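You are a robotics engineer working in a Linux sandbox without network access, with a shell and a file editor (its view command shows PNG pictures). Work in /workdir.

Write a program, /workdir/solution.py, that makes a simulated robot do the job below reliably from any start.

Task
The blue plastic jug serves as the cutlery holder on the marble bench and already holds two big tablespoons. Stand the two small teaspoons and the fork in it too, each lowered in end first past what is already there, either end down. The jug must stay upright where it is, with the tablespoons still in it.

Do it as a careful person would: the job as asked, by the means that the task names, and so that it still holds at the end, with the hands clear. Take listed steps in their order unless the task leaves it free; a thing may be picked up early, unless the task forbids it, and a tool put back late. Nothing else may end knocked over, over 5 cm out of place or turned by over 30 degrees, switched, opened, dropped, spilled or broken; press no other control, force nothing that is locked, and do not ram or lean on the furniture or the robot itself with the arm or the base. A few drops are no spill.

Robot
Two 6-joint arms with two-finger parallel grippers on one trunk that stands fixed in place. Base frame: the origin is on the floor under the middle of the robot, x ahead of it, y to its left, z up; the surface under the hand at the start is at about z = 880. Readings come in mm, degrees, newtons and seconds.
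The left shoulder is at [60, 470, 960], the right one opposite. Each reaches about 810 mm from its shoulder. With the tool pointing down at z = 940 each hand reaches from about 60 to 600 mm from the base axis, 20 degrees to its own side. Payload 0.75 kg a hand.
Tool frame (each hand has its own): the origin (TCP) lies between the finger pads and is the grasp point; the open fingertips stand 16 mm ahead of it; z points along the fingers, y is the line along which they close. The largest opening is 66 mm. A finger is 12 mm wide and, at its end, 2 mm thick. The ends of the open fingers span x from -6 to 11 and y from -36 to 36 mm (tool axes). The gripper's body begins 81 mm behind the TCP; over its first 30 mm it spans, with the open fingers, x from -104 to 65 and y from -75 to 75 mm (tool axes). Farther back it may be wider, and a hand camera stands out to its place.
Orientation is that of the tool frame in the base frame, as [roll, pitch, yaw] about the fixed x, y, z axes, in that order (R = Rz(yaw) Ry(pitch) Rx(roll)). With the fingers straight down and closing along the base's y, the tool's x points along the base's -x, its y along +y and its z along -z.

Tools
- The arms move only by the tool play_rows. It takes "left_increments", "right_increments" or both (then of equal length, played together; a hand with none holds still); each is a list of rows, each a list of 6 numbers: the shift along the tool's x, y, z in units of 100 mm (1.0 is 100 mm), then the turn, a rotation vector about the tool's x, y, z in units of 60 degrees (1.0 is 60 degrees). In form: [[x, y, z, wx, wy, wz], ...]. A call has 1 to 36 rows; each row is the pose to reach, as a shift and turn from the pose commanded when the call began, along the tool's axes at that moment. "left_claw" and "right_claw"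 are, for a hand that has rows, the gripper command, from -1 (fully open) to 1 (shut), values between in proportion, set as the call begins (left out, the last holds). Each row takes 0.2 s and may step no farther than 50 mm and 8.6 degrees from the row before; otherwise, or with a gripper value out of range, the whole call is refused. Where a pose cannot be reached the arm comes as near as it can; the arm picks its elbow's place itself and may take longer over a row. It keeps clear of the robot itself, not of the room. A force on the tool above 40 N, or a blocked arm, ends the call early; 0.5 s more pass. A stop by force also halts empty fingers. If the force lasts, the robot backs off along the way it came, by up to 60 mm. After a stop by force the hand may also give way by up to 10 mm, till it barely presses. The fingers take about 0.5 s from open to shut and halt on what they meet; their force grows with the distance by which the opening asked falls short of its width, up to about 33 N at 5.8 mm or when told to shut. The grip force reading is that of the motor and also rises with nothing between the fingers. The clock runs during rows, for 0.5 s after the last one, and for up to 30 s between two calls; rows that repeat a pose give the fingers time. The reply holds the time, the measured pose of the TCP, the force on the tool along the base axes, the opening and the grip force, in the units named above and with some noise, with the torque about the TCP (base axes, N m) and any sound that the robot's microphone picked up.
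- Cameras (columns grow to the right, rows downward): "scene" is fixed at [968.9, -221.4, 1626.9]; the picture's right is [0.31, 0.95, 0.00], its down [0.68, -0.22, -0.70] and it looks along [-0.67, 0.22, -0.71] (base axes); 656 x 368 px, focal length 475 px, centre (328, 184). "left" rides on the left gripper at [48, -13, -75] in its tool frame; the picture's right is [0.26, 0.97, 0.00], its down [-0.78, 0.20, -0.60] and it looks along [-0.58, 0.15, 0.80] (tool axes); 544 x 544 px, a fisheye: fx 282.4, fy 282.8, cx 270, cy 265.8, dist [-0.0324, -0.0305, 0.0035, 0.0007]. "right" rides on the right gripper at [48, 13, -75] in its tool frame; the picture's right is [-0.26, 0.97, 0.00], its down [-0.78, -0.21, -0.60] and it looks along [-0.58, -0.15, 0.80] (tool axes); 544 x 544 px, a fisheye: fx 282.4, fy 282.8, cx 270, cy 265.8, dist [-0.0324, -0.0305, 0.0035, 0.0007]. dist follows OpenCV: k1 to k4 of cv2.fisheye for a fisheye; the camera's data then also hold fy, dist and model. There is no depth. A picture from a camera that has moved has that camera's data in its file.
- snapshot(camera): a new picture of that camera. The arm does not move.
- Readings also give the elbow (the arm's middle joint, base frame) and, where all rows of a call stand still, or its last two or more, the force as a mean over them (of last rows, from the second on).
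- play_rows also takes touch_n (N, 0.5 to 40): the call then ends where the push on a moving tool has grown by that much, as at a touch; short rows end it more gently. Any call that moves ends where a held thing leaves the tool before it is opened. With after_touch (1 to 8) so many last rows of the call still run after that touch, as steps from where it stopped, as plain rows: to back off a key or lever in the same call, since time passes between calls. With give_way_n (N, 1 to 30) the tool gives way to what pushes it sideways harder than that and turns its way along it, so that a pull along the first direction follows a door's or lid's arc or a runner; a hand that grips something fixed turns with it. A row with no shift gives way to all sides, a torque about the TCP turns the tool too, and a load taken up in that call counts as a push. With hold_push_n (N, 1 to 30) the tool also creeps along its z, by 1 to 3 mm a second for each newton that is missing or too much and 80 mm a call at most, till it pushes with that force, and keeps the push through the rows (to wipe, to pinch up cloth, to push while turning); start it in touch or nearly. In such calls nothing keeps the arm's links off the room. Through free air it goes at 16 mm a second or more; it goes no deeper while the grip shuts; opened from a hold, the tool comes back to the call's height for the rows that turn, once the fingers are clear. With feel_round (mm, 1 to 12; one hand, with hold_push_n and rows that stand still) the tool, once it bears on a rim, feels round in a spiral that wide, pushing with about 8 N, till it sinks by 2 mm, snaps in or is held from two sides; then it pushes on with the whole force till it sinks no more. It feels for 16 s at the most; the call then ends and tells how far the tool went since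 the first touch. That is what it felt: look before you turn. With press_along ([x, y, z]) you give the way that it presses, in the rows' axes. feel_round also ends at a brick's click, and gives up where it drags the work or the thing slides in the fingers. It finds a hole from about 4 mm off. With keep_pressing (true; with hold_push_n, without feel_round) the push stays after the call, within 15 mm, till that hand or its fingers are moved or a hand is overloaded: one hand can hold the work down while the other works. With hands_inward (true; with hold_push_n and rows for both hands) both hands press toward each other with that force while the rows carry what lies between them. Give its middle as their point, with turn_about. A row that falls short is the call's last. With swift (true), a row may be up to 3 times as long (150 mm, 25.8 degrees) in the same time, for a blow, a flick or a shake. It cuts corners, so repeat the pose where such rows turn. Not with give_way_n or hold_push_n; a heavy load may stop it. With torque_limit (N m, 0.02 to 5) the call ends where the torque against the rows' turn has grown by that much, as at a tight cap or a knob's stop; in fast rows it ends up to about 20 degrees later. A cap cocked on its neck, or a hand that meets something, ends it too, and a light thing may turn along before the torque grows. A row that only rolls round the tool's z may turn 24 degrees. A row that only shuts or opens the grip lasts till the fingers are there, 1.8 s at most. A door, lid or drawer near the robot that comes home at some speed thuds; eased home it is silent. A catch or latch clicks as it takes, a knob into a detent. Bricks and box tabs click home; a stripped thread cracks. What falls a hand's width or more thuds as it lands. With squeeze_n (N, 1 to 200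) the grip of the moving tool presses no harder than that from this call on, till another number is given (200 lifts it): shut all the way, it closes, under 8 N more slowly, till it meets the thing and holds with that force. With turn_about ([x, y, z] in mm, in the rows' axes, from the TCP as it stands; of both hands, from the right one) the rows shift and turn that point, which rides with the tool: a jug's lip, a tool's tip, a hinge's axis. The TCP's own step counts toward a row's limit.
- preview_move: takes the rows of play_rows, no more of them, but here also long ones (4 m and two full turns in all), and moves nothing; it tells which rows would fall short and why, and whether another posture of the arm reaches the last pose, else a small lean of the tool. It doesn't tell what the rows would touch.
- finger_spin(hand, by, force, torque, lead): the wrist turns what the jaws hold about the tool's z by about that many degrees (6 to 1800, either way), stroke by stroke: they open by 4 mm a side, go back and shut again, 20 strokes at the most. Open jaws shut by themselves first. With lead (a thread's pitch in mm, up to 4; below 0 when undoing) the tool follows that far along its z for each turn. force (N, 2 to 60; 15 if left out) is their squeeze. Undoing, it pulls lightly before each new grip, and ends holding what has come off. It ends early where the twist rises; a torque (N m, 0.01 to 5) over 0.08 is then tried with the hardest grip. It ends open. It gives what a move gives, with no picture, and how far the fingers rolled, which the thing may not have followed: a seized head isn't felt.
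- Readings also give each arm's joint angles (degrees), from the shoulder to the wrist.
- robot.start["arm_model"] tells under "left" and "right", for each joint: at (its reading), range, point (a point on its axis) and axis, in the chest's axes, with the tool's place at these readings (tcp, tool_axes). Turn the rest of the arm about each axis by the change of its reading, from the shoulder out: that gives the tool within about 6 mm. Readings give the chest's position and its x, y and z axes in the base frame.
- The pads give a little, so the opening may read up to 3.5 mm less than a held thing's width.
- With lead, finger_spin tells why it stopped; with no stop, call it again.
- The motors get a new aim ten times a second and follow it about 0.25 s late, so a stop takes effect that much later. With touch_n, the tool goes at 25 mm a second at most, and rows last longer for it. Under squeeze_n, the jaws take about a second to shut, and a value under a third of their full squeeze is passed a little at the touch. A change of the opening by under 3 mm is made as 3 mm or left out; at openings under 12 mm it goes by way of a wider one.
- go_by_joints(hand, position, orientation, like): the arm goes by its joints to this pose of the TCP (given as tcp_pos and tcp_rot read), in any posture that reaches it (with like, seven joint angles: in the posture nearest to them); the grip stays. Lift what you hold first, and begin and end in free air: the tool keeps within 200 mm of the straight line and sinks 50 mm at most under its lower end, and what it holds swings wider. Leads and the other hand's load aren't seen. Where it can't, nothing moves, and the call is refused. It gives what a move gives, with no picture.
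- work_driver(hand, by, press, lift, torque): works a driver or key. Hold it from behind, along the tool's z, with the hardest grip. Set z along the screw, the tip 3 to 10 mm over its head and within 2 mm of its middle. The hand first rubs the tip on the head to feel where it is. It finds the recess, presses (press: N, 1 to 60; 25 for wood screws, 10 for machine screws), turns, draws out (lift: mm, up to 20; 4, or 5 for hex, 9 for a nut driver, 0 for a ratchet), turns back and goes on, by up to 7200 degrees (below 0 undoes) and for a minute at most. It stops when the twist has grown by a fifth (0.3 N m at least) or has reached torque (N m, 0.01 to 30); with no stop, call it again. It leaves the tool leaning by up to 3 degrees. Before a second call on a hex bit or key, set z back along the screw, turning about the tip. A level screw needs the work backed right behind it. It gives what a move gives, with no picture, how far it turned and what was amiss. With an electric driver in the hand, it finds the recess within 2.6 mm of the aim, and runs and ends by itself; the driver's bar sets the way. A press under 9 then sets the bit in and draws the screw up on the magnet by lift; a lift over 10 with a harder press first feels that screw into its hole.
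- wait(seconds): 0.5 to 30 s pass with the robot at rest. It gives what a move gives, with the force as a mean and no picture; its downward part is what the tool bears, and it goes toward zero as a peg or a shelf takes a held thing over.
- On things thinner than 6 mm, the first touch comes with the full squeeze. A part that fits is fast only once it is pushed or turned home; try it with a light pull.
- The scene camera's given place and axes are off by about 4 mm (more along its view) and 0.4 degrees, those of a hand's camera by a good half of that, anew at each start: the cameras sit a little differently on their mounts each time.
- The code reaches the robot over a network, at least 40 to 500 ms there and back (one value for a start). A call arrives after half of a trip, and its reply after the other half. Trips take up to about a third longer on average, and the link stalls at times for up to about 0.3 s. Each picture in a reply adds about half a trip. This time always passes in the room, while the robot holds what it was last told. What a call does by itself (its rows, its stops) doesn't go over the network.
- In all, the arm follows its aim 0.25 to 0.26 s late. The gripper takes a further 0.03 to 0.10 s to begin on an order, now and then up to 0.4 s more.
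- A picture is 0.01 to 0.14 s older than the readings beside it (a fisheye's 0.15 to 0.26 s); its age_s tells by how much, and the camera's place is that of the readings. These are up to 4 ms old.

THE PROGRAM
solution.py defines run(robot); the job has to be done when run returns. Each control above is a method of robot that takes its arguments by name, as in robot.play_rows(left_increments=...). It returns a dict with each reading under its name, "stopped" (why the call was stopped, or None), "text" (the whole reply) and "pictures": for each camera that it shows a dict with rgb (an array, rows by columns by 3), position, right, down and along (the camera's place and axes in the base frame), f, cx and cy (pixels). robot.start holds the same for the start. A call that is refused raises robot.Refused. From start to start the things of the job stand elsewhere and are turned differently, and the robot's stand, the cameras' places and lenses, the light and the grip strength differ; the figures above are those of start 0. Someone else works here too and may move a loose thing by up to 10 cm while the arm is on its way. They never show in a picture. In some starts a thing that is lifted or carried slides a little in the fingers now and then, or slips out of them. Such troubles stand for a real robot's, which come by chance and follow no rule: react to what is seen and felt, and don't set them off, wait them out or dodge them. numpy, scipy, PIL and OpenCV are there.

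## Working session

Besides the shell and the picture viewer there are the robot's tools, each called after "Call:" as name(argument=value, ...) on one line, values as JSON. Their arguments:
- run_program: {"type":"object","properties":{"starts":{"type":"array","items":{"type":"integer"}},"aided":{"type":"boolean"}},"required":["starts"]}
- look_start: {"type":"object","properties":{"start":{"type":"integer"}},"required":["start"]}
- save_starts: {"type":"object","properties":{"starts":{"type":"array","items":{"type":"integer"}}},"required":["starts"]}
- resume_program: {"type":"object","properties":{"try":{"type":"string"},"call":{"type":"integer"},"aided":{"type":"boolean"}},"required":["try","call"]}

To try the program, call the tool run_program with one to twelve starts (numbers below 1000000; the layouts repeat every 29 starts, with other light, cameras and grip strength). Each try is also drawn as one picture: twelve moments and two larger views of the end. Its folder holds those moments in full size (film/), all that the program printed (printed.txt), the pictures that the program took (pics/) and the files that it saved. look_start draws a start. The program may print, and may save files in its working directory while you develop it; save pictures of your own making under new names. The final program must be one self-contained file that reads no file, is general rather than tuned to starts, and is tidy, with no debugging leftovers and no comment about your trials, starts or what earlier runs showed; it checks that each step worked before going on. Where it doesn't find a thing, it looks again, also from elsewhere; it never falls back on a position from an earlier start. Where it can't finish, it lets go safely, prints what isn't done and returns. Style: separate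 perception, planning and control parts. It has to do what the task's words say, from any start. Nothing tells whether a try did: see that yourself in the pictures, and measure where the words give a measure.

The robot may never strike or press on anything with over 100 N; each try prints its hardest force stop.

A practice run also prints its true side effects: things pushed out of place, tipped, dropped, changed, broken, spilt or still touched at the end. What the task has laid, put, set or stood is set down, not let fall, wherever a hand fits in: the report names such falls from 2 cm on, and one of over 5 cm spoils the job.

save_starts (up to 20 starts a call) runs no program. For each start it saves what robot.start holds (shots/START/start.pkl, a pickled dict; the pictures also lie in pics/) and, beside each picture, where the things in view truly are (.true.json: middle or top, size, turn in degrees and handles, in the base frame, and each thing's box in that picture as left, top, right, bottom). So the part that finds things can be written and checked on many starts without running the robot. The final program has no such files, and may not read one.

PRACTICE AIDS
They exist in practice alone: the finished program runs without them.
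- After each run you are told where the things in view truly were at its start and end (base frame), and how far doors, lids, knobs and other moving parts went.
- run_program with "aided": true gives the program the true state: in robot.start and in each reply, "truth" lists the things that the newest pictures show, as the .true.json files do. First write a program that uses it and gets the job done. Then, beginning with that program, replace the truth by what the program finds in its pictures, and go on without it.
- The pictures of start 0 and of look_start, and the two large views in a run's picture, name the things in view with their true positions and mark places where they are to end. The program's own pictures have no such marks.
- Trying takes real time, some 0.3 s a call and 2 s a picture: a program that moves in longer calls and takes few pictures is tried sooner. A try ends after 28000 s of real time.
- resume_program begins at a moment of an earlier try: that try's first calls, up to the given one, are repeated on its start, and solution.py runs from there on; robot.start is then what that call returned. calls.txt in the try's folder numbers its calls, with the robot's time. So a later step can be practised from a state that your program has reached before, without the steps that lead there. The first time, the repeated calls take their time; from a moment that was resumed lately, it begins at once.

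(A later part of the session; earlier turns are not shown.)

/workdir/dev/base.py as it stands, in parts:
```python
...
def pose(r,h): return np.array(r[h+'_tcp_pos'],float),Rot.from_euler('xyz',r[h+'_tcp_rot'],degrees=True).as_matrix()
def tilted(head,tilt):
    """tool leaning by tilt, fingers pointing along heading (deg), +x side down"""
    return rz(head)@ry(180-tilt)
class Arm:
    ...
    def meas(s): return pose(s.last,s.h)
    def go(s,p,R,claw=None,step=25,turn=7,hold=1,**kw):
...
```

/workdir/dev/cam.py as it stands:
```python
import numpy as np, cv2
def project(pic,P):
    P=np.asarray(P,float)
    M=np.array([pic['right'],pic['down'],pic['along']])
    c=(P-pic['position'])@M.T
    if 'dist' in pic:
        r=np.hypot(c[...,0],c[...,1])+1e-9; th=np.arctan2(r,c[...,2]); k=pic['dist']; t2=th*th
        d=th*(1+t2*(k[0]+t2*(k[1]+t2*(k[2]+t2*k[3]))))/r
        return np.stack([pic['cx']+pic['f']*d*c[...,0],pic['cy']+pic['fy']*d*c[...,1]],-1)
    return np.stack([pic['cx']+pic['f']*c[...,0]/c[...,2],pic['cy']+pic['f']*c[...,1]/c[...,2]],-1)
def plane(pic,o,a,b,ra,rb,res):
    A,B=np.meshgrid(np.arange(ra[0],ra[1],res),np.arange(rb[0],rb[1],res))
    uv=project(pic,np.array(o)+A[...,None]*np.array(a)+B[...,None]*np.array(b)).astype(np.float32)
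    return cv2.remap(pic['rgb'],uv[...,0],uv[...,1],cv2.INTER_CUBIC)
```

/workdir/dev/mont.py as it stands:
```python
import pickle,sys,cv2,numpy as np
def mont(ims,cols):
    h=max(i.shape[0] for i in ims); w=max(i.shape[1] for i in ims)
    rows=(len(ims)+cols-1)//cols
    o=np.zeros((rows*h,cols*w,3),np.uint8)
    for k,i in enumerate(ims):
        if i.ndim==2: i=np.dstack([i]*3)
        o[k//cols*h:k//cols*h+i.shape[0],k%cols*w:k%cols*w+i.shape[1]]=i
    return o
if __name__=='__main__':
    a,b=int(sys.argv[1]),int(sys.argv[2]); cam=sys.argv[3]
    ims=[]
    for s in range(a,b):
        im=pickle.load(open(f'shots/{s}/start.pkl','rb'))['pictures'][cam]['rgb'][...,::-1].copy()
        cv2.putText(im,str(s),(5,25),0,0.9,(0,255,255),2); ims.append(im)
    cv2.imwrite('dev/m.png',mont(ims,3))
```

View /workdir/dev/m.png

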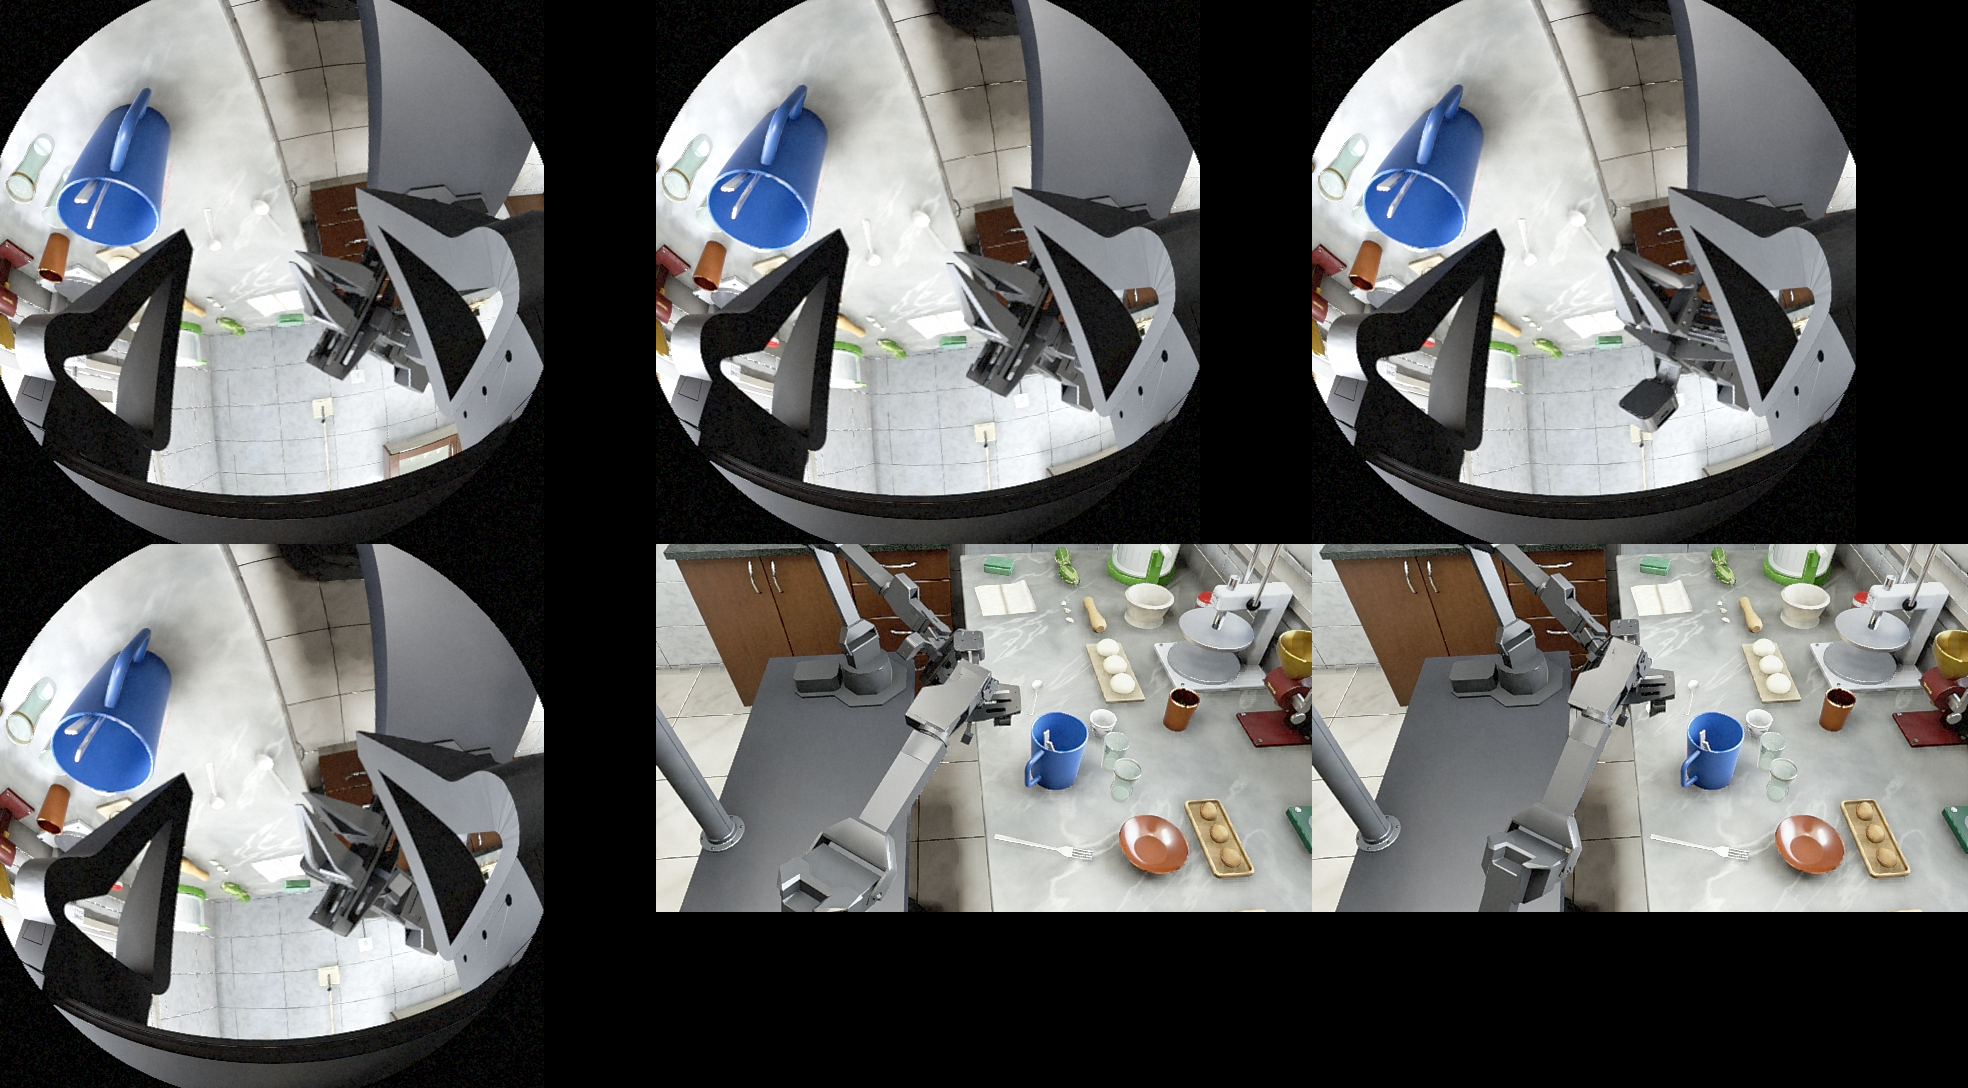

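```bash
cd /workdir; cat > dev/kin.py <<'E'
import numpy as np
def rz(a):
    c,s=np.cos(np.radians(a)),np.sin(np.radians(a)); return np.array([[c,-s,0],[s,c,0],[0,0,1.]])
def ry(a):
    c,s=np.cos(np.radians(a)),np.sin(np.radians(a)); return np.array([[c,0,s],[0,1.,0],[-s,0,c]])
class Kin:
    def __init__(s,start,h):
        m=start['arm_model'][h]; pts=np.array(m['point'])+start['chest position']
        s.sh=pts[1]; s.sg=np.sign(m['axis'][0][2]); s.lim=np.array(m['range'])[[0,1,3,4,5,6]]
        u=pts[3]-pts[1]; s.l1=np.linalg.norm(u); s.l2=np.linalg.norm(pts[5]-pts[3])
        s.l3=np.linalg.norm(np.array(m['tcp'])+start['chest position']-pts[5])
        u=rz(-s.sg*m['at'][0])@u
        s.off=np.degrees(np.arctan2(u[0],u[2]))-m['at'][1]
    def fk(s,q):
        A=rz(s.sg*q[0]); e=s.sh+A@ry(q[1]+s.off)[:,2]*s.l1; F=A@ry(q[1]+q[2]); w=e+F[:,2]*s.l2
        R=F@rz(s.sg*q[3])@ry(q[4])@rz(s.sg*q[5])
        return w+R[:,2]*s.l3,R
    def ik(s,p,R):
        w=p-R[:,2]*s.l3-s.sh; d=np.linalg.norm(w); az=np.degrees(np.arctan2(w[1],w[0]))
        c=(d*d-s.l1**2-s.l2**2)/(2*s.l1*s.l2)
        if abs(c)>1: return []
        b=np.arccos(c); a=np.arctan2(np.hypot(w[0],w[1]),w[2])-np.arctan2(s.l2*np.sin(b),s.l1+s.l2*c)
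        a,b=np.degrees([a,b]); M=(rz(az)@ry(a+b)).T@R; out=[]
        for f in (1,-1):
            q=np.array([s.sg*az,a-s.off,b+s.off,s.sg*np.degrees(np.arctan2(f*M[1,2],f*M[0,2])),f*np.degrees(np.arccos(np.clip(M[2,2],-1,1))),s.sg*np.degrees(np.arctan2(f*M[2,1],-f*M[2,0]))])
            out.append(q)
        return out
    def margin(s,q): return min((q-s.lim[:,0]).min(),(s.lim[:,1]-q).min())
E
python3 - <<'E'
import sys,pickle; sys.path.insert(0,'dev')
from base import *; from kin import *
np.set_printoptions(suppress=True,precision=1,linewidth=200)
for s in (0,5,20):
  st=pickle.load(open(f'shots/{s}/start.pkl','rb'))
  for h in('left','right'):
    k=Kin(st,h); print(k.sh,k.l1,k.l2,k.l3,k.off,k.ik(*pose(st,h))[0],st[h+'_joint angles'],st[h+'_tcp_pos'])
k=Kin(st,'left')
for P in ([290,300],[400,300],[520,300],[480,160]):
  print(P)
  for head in range(-180,180,30):
    print('  ',head,[(q.round(0),round(k.margin(q))) for q in k.ik(np.r_[P,892.],tilted(head,45))[:1]])
E
```

```text
[ 59.9 470.  959.9] 305.8076029139892 300.05459503230406 199.7084374782398 11.22998360747703 [49.6  3.3 77.3 -0.1 99.9 49.6] [49.6, 3.3, 0.0, 77.2, -0.1, 100.0, 49.5] [300.6, 187.6, 1105.4]
[  59.9 -470.   959.9] 305.8549656291361 299.9954332985754 199.81513956655033 11.226465609172795 [ 61.9  27.9  48.2  -0.  104.5  61.8] [62.0, 27.9, 0.0, 48.2, 0.0, 104.6, 61.9] [286.7, -44.6, 1069.1]
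[ 60.  470.1 960. ] 305.81450259920643 299.9993499992958 199.71166716043413 11.234506687616236 [20.1 -4.8 93.5  0.  91.9 20. ] [20.0, -4.8, 0.0, 93.5, 0.1, 91.9, 19.9] [371.9, 356.2, 1071.0]
[  60.  -469.9  960. ] 305.868354034869 299.950495915576 199.72746431074526 11.240277904490924 [ 62.7  33.9  38.3  -0.  108.7  62.6] [62.7, 33.9, 0.0, 38.2, 0.0, 108.8, 62.6] [289.1, -26.4, 1067.9]
[ 60.  470.  960.1] 305.8416910756281 299.9896831559379 199.716048428763 11.225709965648061 [ 8.4 -1.5 85.6  0.  96.6  8.4] [8.4, -1.6, 0.0, 85.6, 0.0, 96.7, 8.3] [403.7, 419.5, 1092.9]
[  60.  -470.   960.1] 305.8484265122187 299.9548966094737 199.71444614749333 11.231548087516025 [-0.2 -3.8 99.  -0.  85.5 -0.3] [-0.1, -3.8, 0.0, 99.1, -0.1, 85.5, -0.2] [395.8, -471.0, 1036.3]
[290, 300]
   -180 [(array([  25.,   22.,  105.,   17.,   95., -161.]), 14)]
   -150 [(array([  16.,   16.,  115.,   31.,   84., -147.]), 28)]
   -120 [(array([   9.,    7.,  129.,   45.,   70., -137.]), 38)]
   -90 [(array([   7.,   -4.,  144.,   61.,   53., -127.]), 34)]
   -60 [(array([  17.,  -16.,  156.,   84.,   29., -117.]), 22)]
   -30 [(array([  43.,  -20.,  160., -114.,   10.,  124.]), 18)]
   0 [(array([ 62., -11., 152., -73.,  41., 121.]), 26)]
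   30 [(array([ 66.,   1., 138., -53.,  61., 131.]), 40)]
   60 [(array([ 61.,  11., 123., -38.,  77., 141.]), 34)]
   90 [(array([ 54.,  19., 110., -25.,  89., 153.]), 22)]
   120 [(array([ 44.,  24., 102., -11.,  98., 167.]), 8)]
   150 [(array([  34.,   25.,  100.,    3.,  100., -176.]), -1)]
[400, 300]
   -180 [(array([  19.,   39.,   75.,   14.,  109., -161.]), 14)]
   -150 [(array([  12.,   33.,   87.,   29.,   96., -144.]), 30)]
   -120 [(array([   7.,   23.,  104.,   41.,   79., -131.]), 44)]
   -90 [(array([   5.,   13.,  121.,   56.,   58., -122.]), 53)]
   -60 [(array([  10.,    3.,  136.,   76.,   34., -114.]), 42)]
   -30 [(array([  25.,   -3.,  142.,  141.,    6., -145.]), 30)]
   0 [(array([ 41.,   1., 138., -82.,  28., 113.]), 40)]
   30 [(array([ 48.,  10., 125., -60.,  53., 120.]), 53)]
   60 [(array([ 47.,  21., 108., -45.,  74., 129.]), 46)]
   90 [(array([ 42.,  31.,  90., -31.,  93., 141.]), 33)]
   120 [(array([ 35.,  38.,  77., -18., 107., 157.]), 18)]
   150 [(array([ 27.,  41.,  71.,  -2., 113., 177.]), -2)]
[520, 300]
   -180 []
   -150 [(array([  10.,   61.,   33.,   31.,  120., -133.]), 6)]
   -120 [(array([   5.,   44.,   66.,   40.,   92., -121.]), 26)]
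   -90 [(array([   4.,   31.,   90.,   50.,   66., -111.]), 39)]
   -60 [(array([   7.,   20.,  109.,   63.,   39., -100.]), 50)]
   -30 [(array([ 16.,  14., 118.,  72.,  10., -81.]), 56)]
   0 [(array([ 28.,  16., 116., -72.,  21.,  91.]), 54)]
   30 [(array([ 35.,  23., 103., -59.,  49., 104.]), 47)]
   60 [(array([ 37.,  35.,  83., -46.,  75., 115.]), 35)]
   90 [(array([ 34.,  49.,  56., -37., 101., 125.]), 21)]
   120 []
   150 []
[480, 160]
   -180 []
   -150 [(array([  24.,   62.,   31.,   38.,  113., -119.]), 8)]
   -120 [(array([  21.,   42.,   69.,   45.,   81., -111.]), 28)]
   -90 [(array([  22.,   29.,   93.,   55.,   53., -101.]), 41)]
   -60 [(array([ 28.,  21., 108.,  64.,  24., -86.]), 49)]
   -30 [(array([ 39.,  19., 111., -49.,   8.,  55.]), 51)]
   0 [(array([ 48.,  24., 103., -61.,  37.,  94.]), 46)]
   30 [(array([ 52.,  34.,  84., -50.,  65., 106.]), 36)]
   60 [(array([ 51.,  49.,  56., -41.,  94., 115.]), 21)]
   90 []
   120 []
   150 []
```

```bash
cd /workdir; cat dev/base.py > solution.py; cat >> solution.py <<'E'
def run(robot):
    L=Arm(robot,'left');R=Arm(robot,'right')
    log=[]
    def snap(c):
        r=robot.snapshot(camera=c); log.append(dict(pic=r['pictures'][c],L=L.meas(),R=R.meas(),truth=r.get('truth')))
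    R.go([300,-200,1150],tilted(30,30))
    L.go([330,100,1120],tilted(0,0),claw=0.7)
    R.go([330,-60,1170],tilted(90,53),hold=3)
    snap('right')
    R.go([330,-20,1170],tilted(90,53),hold=3)
    snap('right')
    R.go([330,-60,1170],tilted(90,53),hold=3)
    L.go([330,100,1120],tilted(90,0),claw=0.7)
    snap('right')
    L.go([330,100,1120],tilted(-90,0),claw=0.7)
    snap('right')
    pickle.dump(log,open('log.pkl','wb'))
E
```

```text
(no output)
```

Call:
run_program(starts=[1], aided=true)

```text
start 1: the program ran to its end; ended at 27 s after 11 calls; force stops 0; side effects: none; picture: runs/005_start1/film.png
truly, at the start (base frame, mm): teaspoon middle [385.0, 326.0, 883.0], turned -171.0 degrees; teaspoon middle [495.0, 314.0, 883.0], turned -18.0 degrees; fork middle [448.0, -110.0, 884.0], turned -108.0 degrees; pomegranate half middle [673.0, -515.0, 916.0], turned 90.0 degrees; lemon half middle [673.0, -420.0, 911.0], turned 90.0 degrees; measuring jug middle [484.0, 56.0, 945.0], turned -137.0 degrees; orange half middle [673.0, -325.0, 915.0], turned 90.0 degrees; tablespoon middle [474.0, 43.0, 971.0], turned -146.0 degrees; tablespoon middle [490.0, 45.0, 964.0], turned 145.0 degrees; fruit board middle [720.0, -420.0, 888.0], turned -90.0 degrees; pomegranate half middle [767.0, -515.0, 916.0], turned 90.0 degrees; lemon half middle [767.0, -420.0, 911.0], turned 90.0 degrees; coffee cup middle [631.0, 180.0, 906.0], turned 90.0 degrees; orange half middle [767.0, -325.0, 915.0], turned 90.0 degrees; arak glass middle [631.0, 80.0, 921.0], turned 90.0 degrees; clay dish middle [651.0, -138.0, 899.0], turned 90.0 degrees
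truly, at the end (base frame, mm): teaspoon middle [385.0, 326.0, 883.0], turned -171.0 degrees; jug top [502.0, 73.0, 884.0], turned -137.0 degrees; teaspoon middle [495.0, 314.0, 883.0], turned -18.0 degrees; fork middle [448.0, -110.0, 884.0], turned -108.0 degrees; tablespoon middle [474.0, 43.0, 971.0], turned -146.0 degrees; measuring jug middle [484.0, 56.0, 945.0], turned -137.0 degrees; tablespoon middle [490.0, 45.0, 964.0], turned 145.0 degrees; arak glass middle [631.0, 80.0, 921.0], turned 90.0 degrees; tea glass middle [631.0, 0.0, 924.0], turned 90.0 degrees; coffee cup middle [631.0, 180.0, 906.0], turned 90.0 degrees; clay dish middle [651.0, -138.0, 899.0], turned 90.0 degrees
right t 3.6 cmd [ 300. -200. 1150.] err [-1.8 -3.6 -1.1] rerr [-0.8 -0.1 -0.2] F [-4.3, -7.8, -5.8] w 65.9 0.0 q [55.3, -16.5, 0.0, 95.4, -13.3, 74.5, 25.8] [] None
left t 6.4 cmd [ 330.  100. 1120.] err [0.1 1.  1. ] rerr [ 0.1 -0.1  0. ] F [-12.8, 19.0, -15.0] w 10.1 0.0 q [53.9, 24.8, 0.0, 43.1, -0.1, 112.2, 53.8] [] None
right t 9.9 cmd [ 330.  -60. 1170.] err [-1.8  0.2 -4.4] rerr [-0.9 -0.6 -0.1] F [-3.1, -3.9, 0.4] w 65.9 0.0 q [43.5, 1.8, 0.0, 82.3, 40.4, 61.2, -55.6] [] None
right t 12.6 cmd [ 330.  -20. 1170.] err [-2.6 -0.2 -5.2] rerr [-0.8 -0.4 -0.1] F [-11.3, -13.3, -9.9] w 65.9 0.0 q [47.7, 7.4, 0.0, 75.5, 37.7, 59.6, -50.8] [] None
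right t 15.2 cmd [ 330.  -60. 1170.] err [  4.    4.8 -14.7] rerr [-1.7  0.4 -0.2] F [11.5, 13.8, 6.0] w 65.9 0.1 q [43.3, 3.6, 0.0, 81.7, 40.4, 61.3, -55.4] [] None
left t 19.0 cmd [ 330.  100. 1120.] err [ 0.9 -0.9 -2.5] rerr [ 0.3 -0.  -0.1] F [8.9, -11.2, 10.0] w 10.1 0.0 q [54.0, 25.2, 0.0, 43.1, -0.2, 111.9, 143.8] [] None
left t 26.0 cmd [ 330.  100. 1120.] err [ 0.5 -1.5 -4.3] rerr [0.4 0.1 0.1] F [2.8, -5.2, 4.4] w 10.1 0.0 q [54.0, 25.2, 0.0, 43.5, -0.2, 111.8, -36.0] [] None
```

```bash
cd /workdir; python3 - <<'E'
import pickle,sys,cv2,numpy as np,glob
sys.path.insert(0,'dev')
from mont import mont
from cam import *
log=pickle.load(open(sorted(glob.glob('runs/*/log.pkl'))[-1],'rb'))
ims=[]
for k,r in enumerate(log):
    p,R=r['L']; a=R[:,0] if k<2 else R[:,1]
    im=plane(r['pic'],p,a,R[:,2],(-150,150),(-220,60),0.4)[...,::-1]
    im=(255*(im/255.)**0.6).astype(np.uint8).copy()
    for v in range(-140,150,20):
        x=int((v+150)/.4); im[::4,x]=(0,255,255); cv2.putText(im,str(v),(x-10,12),0,.4,(0,0,255))
    for v in range(-200,60,20):
        x=int((v+220)/.4); im[x,::4]=(0,255,255); cv2.putText(im,str(v),(0,x),0,.4,(0,0,255))
    ims.append(im); print((r['pic']['position']-p)@R)
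cv2.imwrite('dev/m.png',mont(ims[1:3],2))
E
```

```text
[  15.50764837 -250.50724306  -53.36444523]
[  16.00939294 -210.70904749  -52.29585687]
[244.26624254  10.57325046 -48.87963924]
[-244.22907073  -11.41624523  -51.18642744]
```

View /workdir/dev/m.png

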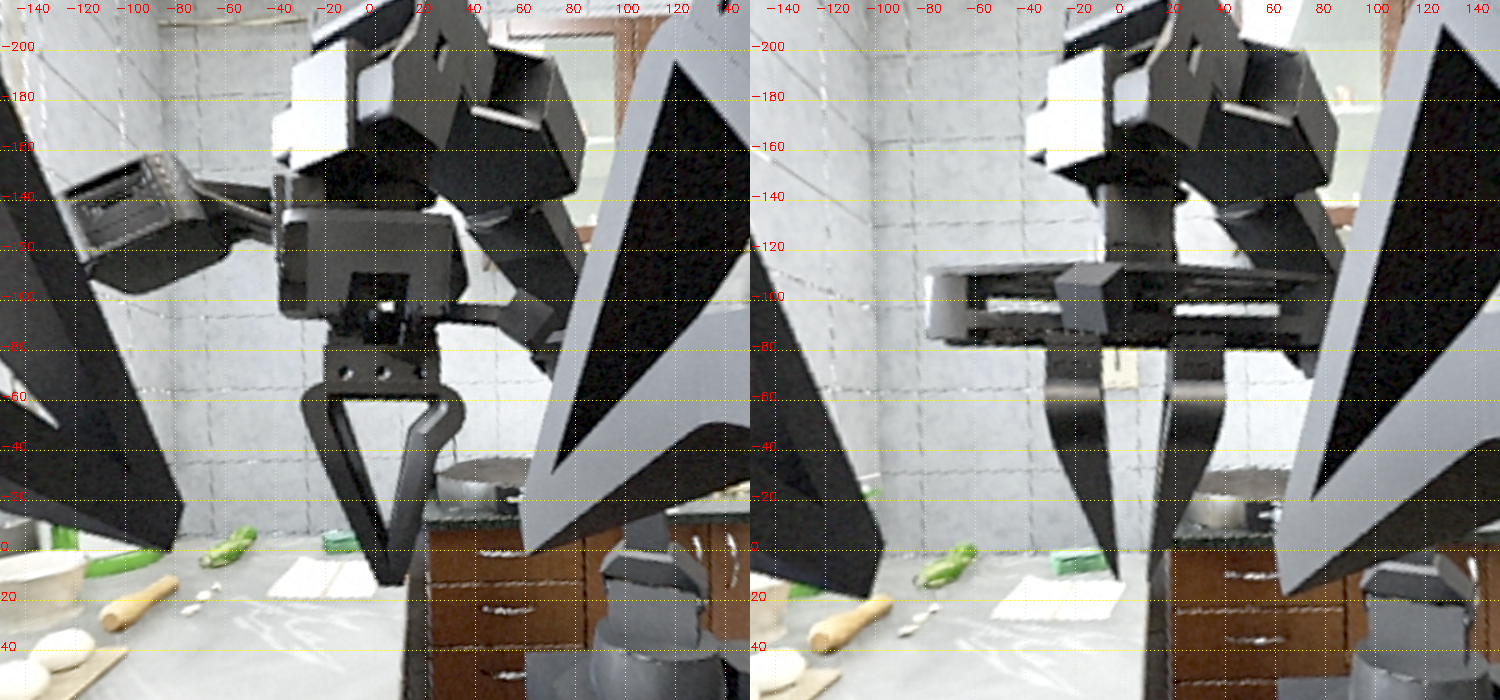

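```bash
cd /workdir; cat dev/base.py dev/kin.py > solution.py; cat >> solution.py <<'E'
def run(robot):
    np.set_printoptions(suppress=True,precision=1,linewidth=200)
    L=Arm(robot,'left'); k=Kin(robot.start,'left')
    def rep(s=L):
        r=s.last;p,R=s.meas(); q=np.delete(r['left_joint angles'],2)
        qc=min(k.ik(s.p,s.R),key=lambda x:abs(x-q).sum())
        print(f"t{r['time_s']:5.1f}",'cmd',s.p,'err',p-s.p,'q',q.round(0),'dq',q-qc,'F',r['left_ft_force'],r['stopped'])
    L.report=rep
    P=np.array([400,300,1000.]);T=tilted(40,45)
    L.go(P,T); 
    for i in range(2): L.last=robot.wait(seconds=1); rep()
    for d in ([0,0,-30],[0,0,-10],[0,0,-10],[0,0,-3],[0,0,-3],[0,0,3],[0,0,3],[0,0,3],[0,0,3],[0,0,3],[0,0,10],[0,0,30],[3,0,0],[3,0,0],[3,0,0],[20,0,0],[-3,0,0],[-3,0,0],[-3,0,0],[-20,0,0],[0,3,0],[0,3,0],[0,3,0],[0,20,0],[0,-3,0],[0,-3,0],[0,-3,0],[0,-20,0]):
        P=P+d; L.go(P,T,step=5,hold=1)
    print('fast')
    for d in ([0,0,-30],[0,0,30],[30,0,0],[-30,0,0]):
        P=P+d; L.go(P,T,step=30,hold=1)
    L.last=robot.wait(seconds=3); rep()
    print('joints')
    r=robot.go_by_joints(hand='left',position=[400,300,1050],orientation=[180,0,180]); L.p=np.array([400,300,1050.]);L.R=tilted(0,0);L.last=r;rep(); print(r['text'][-600:])
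    L.go(L.p,L.R)
    L.go(L.p+[0,0,-20],L.R)
E
```

```text
(no output)
```

Call:
run_program(starts=[1])

```text
start 1: the program ran to its end; ended at 64 s after 39 calls; force stops 0; side effects: none; picture: runs/006_start1/film.png
truly, at the start (base frame, mm): teaspoon middle [385.0, 326.0, 883.0], turned -171.0 degrees; teaspoon middle [495.0, 314.0, 883.0], turned -18.0 degrees; fork middle [448.0, -110.0, 884.0], turned -108.0 degrees; pomegranate half middle [673.0, -515.0, 916.0], turned 90.0 degrees; lemon half middle [673.0, -420.0, 911.0], turned 90.0 degrees; measuring jug middle [484.0, 56.0, 945.0], turned -137.0 degrees; orange half middle [673.0, -325.0, 915.0], turned 90.0 degrees; tablespoon middle [474.0, 43.0, 971.0], turned -146.0 degrees; tablespoon middle [490.0, 45.0, 964.0], turned 145.0 degrees; fruit board middle [720.0, -420.0, 888.0], turned -90.0 degrees; pomegranate half middle [767.0, -515.0, 916.0], turned 90.0 degrees; lemon half middle [767.0, -420.0, 911.0], turned 90.0 degrees; coffee cup middle [631.0, 180.0, 906.0], turned 90.0 degrees; orange half middle [767.0, -325.0, 915.0], turned 90.0 degrees; arak glass middle [631.0, 80.0, 921.0], turned 90.0 degrees; clay dish middle [651.0, -138.0, 899.0], turned 90.0 degrees
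truly, at the end (base frame, mm): teaspoon middle [385.0, 326.0, 883.0], turned -171.0 degrees; teaspoon middle [495.0, 314.0, 883.0], turned -18.0 degrees; fork middle [448.0, -110.0, 884.0], turned -108.0 degrees; measuring jug middle [484.0, 56.0, 945.0], turned -137.0 degrees; tablespoon middle [474.0, 43.0, 971.0], turned -146.0 degrees; tablespoon middle [490.0, 45.0, 964.0], turned 145.0 degrees; coffee cup middle [631.0, 180.0, 906.0], turned 90.0 degrees; pomegranate half middle [673.0, -515.0, 916.0], turned 90.0 degrees; lemon half middle [673.0, -420.0, 911.0], turned 90.0 degrees; orange half middle [673.0, -325.0, 915.0], turned 90.0 degrees; arak glass middle [631.0, 80.0, 921.0], turned 90.0 degrees; dough ball middle [720.0, 325.0, 909.0], turned 90.0 degrees; dough ball middle [720.0, 400.0, 909.0], turned 90.0 degrees; fruit board middle [720.0, -420.0, 888.0], turned -90.0 degrees; dough board middle [720.0, 400.0, 886.0], turned -90.0 degrees; dough ball middle [720.0, 475.0, 909.0], turned 90.0 degrees
 -0.1] F [8.9, -13.5, -0.5] None
t 43.6 cmd [400. 329. 999.] err [ 0.  -2.5 -7. ] q [ 45.   0. 115. -48.  70. 104.] dq [ 0.1  1.3 -0.3  0.4  0.   0.1] F [9.3, -11.9, -0.7] None
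t 44.9 cmd [400. 326. 999.] err [ 0.   0.6 -6.8] q [ 45.   0. 115. -48.  70. 104.] dq [-0.3  0.9  0.2  0.3 -0.3 -0.1] F [-0.2, 0.6, -6.2] None
t 46.2 cmd [400. 323. 999.] err [-0.9  0.6 -4.7] q [ 46.   0. 114. -48.  70. 104.] dq [-0.1  0.5  0.3  0.3 -0.2 -0.3] F [-1.4, 5.1, -6.2] None
t 47.6 cmd [400. 320. 999.] err [-0.6  1.  -2.5] q [ 46.   0. 114. -48.  71. 104.] dq [-0.1  0.1  0.3  0.2 -0.2 -0.4] F [-2.7, 7.2, -5.3] None
t 49.5 cmd [400. 300. 999.] err [0.4 2.4 0.7] q [ 48.   2. 111. -48.  72. 105.] dq [-0.4 -0.5  0.4  0.1 -0.4 -0.4] F [-7.4, 10.9, -3.6] None
fast
t 51.0 cmd [400. 300. 969.] err [-0.5 -0.4  4.3] q [ 48.   4. 113. -49.  69. 110.] dq [-0.1 -0.6 -0.3  0.4  0.2 -0.1] F [1.2, -1.2, 6.3] None
t 52.4 cmd [400. 300. 999.] err [ -0.9   0.7 -10.6] q [ 48.   4. 111. -48.  73. 106.] dq [ 0.   1.2  0.6  0.1 -0.3  0.1] F [1.4, -0.5, -8.5] None
t 53.9 cmd [430. 300. 999.] err [-4.7  0.8 -1.1] q [ 45.   6. 107. -48.  71. 103.] dq [ 0.3 -0.6  0.9  0.5 -0.1  0.3] F [-10.8, 8.6, -0.4] None
t 55.4 cmd [400. 300. 999.] err [ 1.5 -0.2 -7.8] q [ 48.   4. 111. -48.  72. 106.] dq [-0.3  1.1  0.2 -0.  -0.5  0. ] F [11.2, -10.0, -2.3] None
t 59.3 cmd [400. 300. 999.] err [ 0.6  0.6 -7.6] q [ 48.   3. 111. -48.  72. 106.] dq [-0.2  0.9  0.4 -0.  -0.5  0. ] F [9.7, -8.2, -2.4] None
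joints
t 61.4 cmd [ 400.  300. 1050.] err [-2.4  0.8 -4.6] q [27.  4. 88. -0. 89. 27.] dq [ 0.2  0.1  0.8 -0.4 -0.   0.2] F [-13.4, 5.8, -8.0] None
 [-13.4, 5.8, -8.0]
left_wrist_torque: [-0.1, -0.42, -0.02]
left_gripper_width: 65.9
left_gripper_force: 0.0
left_joint angles: [26.8, 4.1, 0.0, 87.8, -0.4, 89.0, 26.8]
left_elbow: [132.0, 433.9, 1255.1]
right_tcp_pos: [396.2, -469.7, 1036.5]
right_tcp_rot: [-180.0, -0.5, -180.0]
right_ft_force: [-0.2, -0.3, 0.8]
right_wrist_torque: [0.01, -0.02, -0.02]
right_gripper_width: 65.9
right_gripper_force: 0.1
right_joint angles: [0.1, -3.9, 0.0, 99.0, 0.0, 85.3, 0.0]
right_elbow: [99.1, -470.1, 1262.9]
chest position: [0.0, -0.0, 959.9]
chest axes: [[1.0, 0.0, 0.0], [0.0, 1.0, 0.0], [0.0, 0.0, 1.0]]
t 62.7 cmd [ 400.  300. 1050.] err [-1.7  0.2 -4.2] q [27.  4. 88. -0. 89. 27.] dq [ 0.1  0.2  0.6 -0.2 -0.   0.1] F [-8.1, 3.4, -2.4] None
t 64.1 cmd [ 400.  300. 1030.] err [-1.5  0.3 -1. ] q [27.  4. 91. -0. 85. 27.] dq [ 0.1  0.   0.2 -0.2  0.2  0.1] F [1.6, -1.4, 5.8] None
```

```bash
cd /workdir; head -26 runs/006_start1/printed.txt | sed 's/q \[[^]]*\] dq/dq/'
```

```text
t  2.9 cmd [ 400.  300. 1000.] err [ 0.1 -0.3  4.1] dq [-0.1 -0.6 -0.2  0.3 -0.2 -0.2] F [-1.8, 2.2, 3.3] None
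t  4.9 cmd [ 400.  300. 1000.] err [-0.  -0.3  2.7] dq [-0.1 -0.4 -0.2  0.3 -0.2 -0.2] F [-1.6, 3.3, 1.9] None
t  6.8 cmd [ 400.  300. 1000.] err [-0.1 -0.3  2.6] dq [-0.1 -0.4 -0.2  0.3 -0.2 -0.2] F [-2.2, 3.8, 1.4] None
t  9.3 cmd [400. 300. 970.] err [-0.2 -1.   4.5] dq [ 0.  -0.6 -0.4  0.5  0.2 -0.2] F [0.2, -2.4, 7.1] None
t 10.9 cmd [400. 300. 960.] err [-0.4 -0.7  5.2] dq [ 0.  -0.6 -0.3  0.4  0.3 -0.2] F [0.3, -1.5, 6.3] None
t 12.4 cmd [400. 300. 950.] err [-0.8 -0.7  4.5] dq [ 0.  -0.7 -0.2  0.4  0.2 -0.2] F [0.8, -1.5, 7.2] None
t 13.7 cmd [400. 300. 947.] err [-0.6 -0.9  4.4] dq [ 0.  -0.6 -0.2  0.5  0.3 -0.1] F [0.1, -1.3, 6.0] None
t 15.0 cmd [400. 300. 944.] err [ 0.4 -1.7  5.3] dq [ 0.  -0.7 -0.5  0.4  0.1 -0.5] F [-1.4, -0.6, 5.7] None
t 16.4 cmd [400. 300. 947.] err [ 0.3 -1.5  2.1] dq [ 0.  -0.3 -0.1  0.2 -0.2 -0. ] F [-0.8, 1.1, 3.6] None
t 17.7 cmd [400. 300. 950.] err [-0.3 -0.8 -0.7] dq [ 0.   0.1  0.   0.1 -0.3 -0.2] F [-3.8, 4.9, -1.4] None
t 19.0 cmd [400. 300. 953.] err [-0.6 -0.3 -3. ] dq [ 0.   0.4  0.2  0.1 -0.2 -0.2] F [-4.1, 5.4, -6.1] None
t 20.4 cmd [400. 300. 956.] err [-0.7  0.  -5.8] dq [ 0.   0.6  0.3  0.1 -0.5 -0. ] F [-0.4, 0.4, -5.4] None
t 21.7 cmd [400. 300. 959.] err [-0.6 -0.1 -7.3] dq [ 0.   0.9  0.3  0.1 -0.5 -0.1] F [-1.3, 1.8, -8.4] None
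t 23.2 cmd [400. 300. 969.] err [ -0.3   0.5 -10.3] dq [-0.1  1.3  0.4  0.  -0.4 -0.1] F [1.2, -1.5, -9.1] None
t 25.5 cmd [400. 300. 999.] err [ -0.6   0.8 -11.1] dq [-0.1  1.2  0.7 -0.  -0.5  0.1] F [1.5, 0.3, -9.3] None
t 26.9 cmd [403. 300. 999.] err [-2.3  1.2 -9.2] dq [ 0.1  0.8  0.8  0.1 -0.3  0.1] F [-0.9, -0.2, -6.5] None
t 28.2 cmd [406. 300. 999.] err [-2.7  0.9 -6.4] dq [ 0.2  0.4  0.7  0.2 -0.2  0.1] F [-3.8, 3.5, -5.6] None
t 29.6 cmd [409. 300. 999.] err [-3.3  1.7 -4.5] dq [0.1 0.  0.8 0.2 0.  0.1] F [-6.2, 4.1, -3.5] None
t 31.6 cmd [429. 300. 999.] err [-3.3  1.1  1.8] dq [ 0.2 -0.7  0.4  0.4  0.3 -0.2] F [-10.1, 7.9, -0.9] None
t 32.8 cmd [426. 300. 999.] err [-0.1  1.   1.9] dq [-0.2 -0.3 -0.1  0.4  0.  -0.3] F [1.1, -1.6, 3.5] None
t 34.2 cmd [423. 300. 999.] err [ 1.1 -1.2  1. ] dq [-0.2  0.1 -0.5  0.4 -0.1 -0.4] F [4.9, -3.4, 2.1] None
t 35.6 cmd [420. 300. 999.] err [ 2.1 -1.4 -0.6] dq [-0.2  0.4 -0.6  0.4 -0.2 -0.5] F [7.0, -5.0, 0.1] None
t 37.5 cmd [400. 300. 999.] err [ 2.8 -1.2 -5.4] dq [-0.3  1.1 -0.4  0.1 -0.2 -0.5] F [10.7, -9.9, -1.4] None
t 38.9 cmd [400. 303. 999.] err [ 1.  -2.7 -5.6] dq [ 0.1  1.2 -0.4  0.2  0.1 -0.3] F [10.7, -10.8, -1.8] None
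t 40.2 cmd [400. 306. 999.] err [ 0.3 -2.5 -5.1] dq [ 0.2  1.2 -0.5  0.3  0.3 -0.2] F [7.9, -12.0, -0.2] None
t 41.5 cmd [400. 309. 999.] err [-0.3 -3.1 -6. ] dq [ 0.3  1.3 -0.5  0.3  0.3 -0.1] F [8.9, -13.5, -0.5] None
```

```bash
cd /workdir; cat > dev/arm0.py <<'E'
import numpy as np, cv2, pickle, time
from scipy.spatial.transform import Rotation as Rot
np.set_printoptions(suppress=True,precision=1,linewidth=200)
UP=np.array([0,0,1.])
def tilted(head,tilt): return rz(head)@ry(180-tilt)
class Arm:
    def __init__(s,robot,h):
        s.robot=robot;s.h=h;s.last=robot.start;s.k=Kin(robot.start,h)
        s.aim=s.q.copy(); s.goal=s.q.copy()
        s.lag=np.array([[-.3,-.95,-.6,-.3,-.35,-.3],[.3,.95,.6,.3,.35,.3]])
    @property
    def pose(s): return np.array(s.last[s.h+'_tcp_pos'],float),Rot.from_euler('xyz',s.last[s.h+'_tcp_rot'],degrees=True).as_matrix()
    @property
    def q(s): return np.delete(s.last[s.h+'_joint angles'],2)
    def ik(s,p,R): return s.k.ik(np.array(p,float),R)[0]
    def sync(s):
        p,R=s.k.fk(s.q); s.aim=s.q.copy()
        s.last=s.robot.go_by_joints(hand=s.h,position=p.tolist(),orientation=Rot.from_matrix(R).as_euler('xyz',degrees=True).tolist(),like=s.last[s.h+'_joint angles'])
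    def play(s,qs,claw=None,hold=1,learn=True,**kw):
        prev=s.q; off=s.aim-prev; aims=[]; run=np.zeros(6)
        for q in qs:
            d=q-prev; mv=abs(d)>0.03
            off=np.where(mv,np.where(d>0,s.lag[1],s.lag[0]),off)
            run=np.where(d*run<0,d,run+d)
            aims.append(q+off); prev=q
        aims+=[aims[-1]]*hold
        while aims:
            p0,R0=s.k.fk(s.aim); rows=[]
            for a in aims[:36]:
                p,R=s.k.fk(a); w=Rot.from_matrix(R0.T@R).as_rotvec(degrees=True)
                if np.linalg.norm(w)>120: break
                rows.append(np.r_[R0.T@(p-p0)/100,w/60].tolist())
            a={s.h+'_increments':rows}
            if claw is not None: a[s.h+'_claw']=claw
            s.last=s.robot.play_rows(**a,**kw)
            s.aim=aims[len(rows)-1]; aims=aims[len(rows):]
            if s.last['stopped']: print('STOP',s.last['stopped']); s.aim=s.q.copy(); break
        if learn and not s.last['stopped']:
            for j in range(6):
                if abs(run[j])>1.5: s.lag[int(run[j]>0),j]=s.aim[j]-s.q[j]
        s.goal=qs[-1]
        s.rep()
    def rep(s):
        r=s.last;p,R=s.pose
        print(s.h,f"t{r['time_s']:5.1f}",'p',p,'err',p-s.k.fk(s.goal)[0],'q',s.q.round(0),'dq',s.q-s.goal,'F',r[s.h+'_ft_force'],'w',r[s.h+'_gripper_width'],r[s.h+'_gripper_force'],[k for k in r if 'sound' in k or 'heard' in k or 'reach' in k])
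    def move(s,p,R,step=30,**kw):
        a=s.q;b=s.ik(p,R); assert s.k.margin(b)>2,b
        n=1
        while True:
            qs=[a+(b-a)*i/n for i in range(n+1)]; P=[s.k.fk(q) for q in qs]
            if all(np.linalg.norm(x[0]-y[0])<step and Rot.from_matrix(x[1].T@y[1]).magnitude()<.1 for x,y in zip(P,P[1:])): break
            n+=1
        s.play(qs[1:],**kw)
    def line(s,p,R,step=10,**kw):
        p=np.array(p,float);p0,R0=s.k.fk(s.q); w=Rot.from_matrix(R@R0.T).as_rotvec()
        n=max(1,int(np.ceil(max(np.linalg.norm(p-p0)/step,np.linalg.norm(w)/.08))))
        s.play([s.ik(p0+(p-p0)*i/n,Rot.from_rotvec(w*i/n).as_matrix()@R0) for i in range(1,n+1)],**kw)
    def grip(s,w,n=4,**kw):
        s.last=s.robot.play_rows(**{s.h+'_increments':[[0]*6]*n,s.h+'_claw':1-w/33},**kw); s.rep()
E
cat dev/kin.py dev/arm0.py > solution.py; cat >> solution.py <<'E'
def run(robot):
    L=Arm(robot,'left');Rr=Arm(robot,'right'); log=[]
    def snap(c,tag):
        r=robot.snapshot(camera=c); log.append(dict(tag=tag,pic=r['pictures'][c],L=L.pose,R=Rr.pose,truth=r.get('truth')))
        for t in r['truth']:
            if t['name']=='teaspoon': print('   ',tag,t['centre'],t['yaw'],t['tilt'],t['foot_top_z'])
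    L.sync(); L.rep()
    t=[t for t in robot.start['truth'] if t['name']=='teaspoon'][1]
    hd=t['yaw']+90; h=rz(hd)[:,0]; g=np.r_[t['centre'][:2],880]-h*(62-18)
    R=tilted(hd,45); tip=R@[6,0,16]
    L.move(g-tip+UP*130,R); snap('left','high')
    L.line(g-tip+UP*30,R,claw=0); snap('left','hover')
    L.line(g-tip+UP*10,R,step=5)
    for z in (5,0,-5,-10):
        L.line(g-tip+UP*z,R,step=5,learn=False)
    snap('left','touch')
    L.grip(0); snap('left','shut')
    p=L.pose[0]
    L.line(p+UP*40,R,step=5); snap('left','lift'); snap('scene','lift')
    L.line(p+UP*150,R)
    L.move([400,250,1080],tilted(-60,45)); 
    R2=tilted(-60,-45)
    R2=tilted(120,-40)
    L.move([400,250,1080],R2);snap('left','hang'); snap('scene','hang')
    pickle.dump(log,open('log.pkl','wb'))
E
cat > dev/show.py <<'E'
import pickle,sys,cv2,numpy as np,glob
sys.path.insert(0,'dev')
from mont import mont
log=pickle.load(open(sorted(glob.glob('runs/*/log.pkl'))[-1],'rb'))
idx=[int(a) for a in sys.argv[1:]] or range(len(log))
ims=[]
for i in idx:
    im=log[i]['pic']['rgb'][...,::-1].copy()
    if im.shape[1]>544: im=cv2.resize(im,None,fx=544/656,fy=544/656,interpolation=cv2.INTER_AREA)
    cv2.putText(im,f"{i} {log[i].get('tag','')}",(5,20),0,.6,(0,255,255),2); ims.append(im)
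cv2.imwrite('dev/m.png',mont(ims,3))
E
```

```text
(no output)
```

Call:
run_program(starts=[1], aided=true)

```text
start 1: the program ran to its end; ended at 48 s after 23 calls; force stops 0; side effects: spoon is still touched; picture: runs/007_start1/film.png
truly, at the start (base frame, mm): teaspoon middle [385.0, 326.0, 883.0], turned -171.0 degrees; teaspoon middle [495.0, 314.0, 883.0], turned -18.0 degrees; fork middle [448.0, -110.0, 884.0], turned -108.0 degrees; pomegranate half middle [673.0, -515.0, 916.0], turned 90.0 degrees; lemon half middle [673.0, -420.0, 911.0], turned 90.0 degrees; measuring jug middle [484.0, 56.0, 945.0], turned -137.0 degrees; orange half middle [673.0, -325.0, 915.0], turned 90.0 degrees; tablespoon middle [474.0, 43.0, 971.0], turned -146.0 degrees; tablespoon middle [490.0, 45.0, 964.0], turned 145.0 degrees; fruit board middle [720.0, -420.0, 888.0], turned -90.0 degrees; pomegranate half middle [767.0, -515.0, 916.0], turned 90.0 degrees; lemon half middle [767.0, -420.0, 911.0], turned 90.0 degrees; coffee cup middle [631.0, 180.0, 906.0], turned 90.0 degrees; orange half middle [767.0, -325.0, 915.0], turned 90.0 degrees; arak glass middle [631.0, 80.0, 921.0], turned 90.0 degrees; clay dish middle [651.0, -138.0, 899.0], turned 90.0 degrees
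truly, at the end (base frame, mm): teaspoon middle [385.0, 326.0, 883.0], turned -171.0 degrees; teaspoon middle [408.0, 241.0, 1020.0], turned 28.0 degrees; fork middle [448.0, -110.0, 884.0], turned -108.0 degrees; measuring jug middle [484.0, 56.0, 945.0], turned -137.0 degrees; tablespoon middle [474.0, 43.0, 971.0], turned -146.0 degrees; tablespoon middle [490.0, 45.0, 964.0], turned 145.0 degrees; coffee cup middle [631.0, 180.0, 906.0], turned 90.0 degrees; pomegranate half middle [673.0, -515.0, 916.0], turned 90.0 degrees; lemon half middle [673.0, -420.0, 911.0], turned 90.0 degrees; arak glass middle [631.0, 80.0, 921.0], turned 90.0 degrees; orange half middle [673.0, -325.0, 915.0], turned 90.0 degrees; fruit board middle [720.0, -420.0, 888.0], turned -90.0 degrees; dough ball middle [720.0, 325.0, 909.0], turned 90.0 degrees; tea glass middle [631.0, 0.0, 924.0], turned 90.0 degrees; dough ball middle [720.0, 400.0, 909.0], turned 90.0 degrees; pomegranate half middle [767.0, -515.0, 916.0], turned 90.0 degrees
 264.1 923.9] err [-4.2 -1.3 -1.7] q [ 42.  35.  75. -40.  91. 121.] dq [ 0.3 -0.6  1.2  0.5 -0.6  0.4] F [1.6, -2.1, 6.2] w 33.1 0.0 []
    hover [385.0, 326.0, 883.0] -171.0 0 [880.0, 887.0]
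    hover [495.0, 314.0, 883.0] -18.0 0 [880.0, 887.0]
left t 11.6 p [479.3 265.8 906.2] err [0.1 0.4 0.6] q [ 42.  37.  75. -40.  90. 122.] dq [-0.1 -0.1 -0.1  0.1 -0.  -0.2] F [1.0, -2.3, 5.3] w 33.1 0.1 []
left t 13.1 p [478.2 265.2 900.4] err [-1.  -0.2 -0.2] q [ 42.  38.  76. -40.  89. 123.] dq [ 0.  -0.1  0.2  0.1 -0.1  0.1] F [3.0, -1.5, 5.6] w 33.1 0.1 []
left t 14.5 p [478.4 265.3 898.7] err [-0.8 -0.1  3.1] q [ 42.  38.  76. -40.  89. 123.] dq [ 0.  -0.3 -0.1  0.1  0.3 -0.1] F [-5.1, 1.4, 9.6] w 32.8 0.1 []
left t 16.0 p [479.2 265.  898.3] err [-0.  -0.4  7.7] q [ 42.  38.  76. -40.  89. 124.] dq [ 0.  -0.6 -0.4 -0.1  0.9 -0.2] F [-19.6, 11.4, 11.7] w 31.6 0.0 []
left t 17.7 p [479.4 264.7 898.1] err [ 0.2 -0.7 12.5] q [ 42.  38.  76. -41.  89. 124.] dq [ 0.1 -0.8 -0.9 -0.3  1.7  0. ] F [-7.3, -2.6, 19.9] w 31.2 0.1 []
    touch [385.0, 326.0, 883.0] -171.0 0 [880.0, 887.0]
    touch [495.0, 314.0, 883.0] -18.0 0 [880.0, 887.0]
left t 20.2 p [482.5 264.3 898. ] err [ 3.3 -1.1 12.4] q [ 42.  38.  76. -41.  88. 124.] dq [ 0.1 -0.8 -0.9 -0.9  0.9 -0.4] F [-0.8, -6.3, 18.7] w 10.1 30.6 []
    shut [385.0, 326.0, 883.0] -171.0 0 [880.0, 887.0]
    shut [502.0, 313.0, 884.0] -20.0 1 [880.0, 887.0]
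left t 23.8 p [479.7 267.5 921.8] err [ -2.8   3.2 -16.2] q [ 42.  37.  73. -40.  93. 119.] dq [-0.2  1.5  0.8  0.5 -0.3 -0.2] F [0.1, -1.1, -9.2] w 10.1 30.9 []
    lift [385.0, 326.0, 883.0] -171.0 0 [880.0, 887.0]
    lift [499.0, 316.0, 908.0] -20.0 3 [903.0, 912.0]
    lift [385.0, 326.0, 883.0] -171.0 0 [880.0, 887.0]
    lift [499.0, 316.0, 908.0] -20.0 3 [904.0, 912.0]
left t 28.8 p [ 483.   265.9 1049.2] err [0.5 1.6 1.2] q [ 42.  32.  56. -42. 108. 106.] dq [-0.3  0.3 -0.7  0.2  0.7 -0.2] F [0.5, 0.8, -8.6] w 10.1 31.3 []
left t 37.9 p [ 397.8  251.3 1091.1] err [-2.2  1.3 11.1] q [ 20. -14. 111.  36.  51. -56.] dq [-0.2 -1.1 -0.8 -0.2  1.1  0.4] F [11.6, -4.6, 5.1] w 10.1 30.9 []
left t 46.4 p [ 399.3  251.5 1075.8] err [-0.7  1.5 -4.2] q [ 22. -11. 108.  29.  54. 130.] dq [-0.   0.3  0.3 -0.4  0.2 -0.6] F [-11.3, 2.7, -6.6] w 10.1 30.6 []
    hang [385.0, 326.0, 883.0] -171.0 0 [880.0, 887.0]
    hang [407.0, 241.0, 1019.0] 28.0 88 [957.0, 1082.0]
    hang [385.0, 326.0, 883.0] -171.0 0 [880.0, 887.0]
    hang [408.0, 241.0, 1020.0] 28.0 88 [957.0, 1082.0]
```

```bash
cd /workdir; python3 dev/show.py 0 1 2 3 4 6
```

```text
(no output)
```

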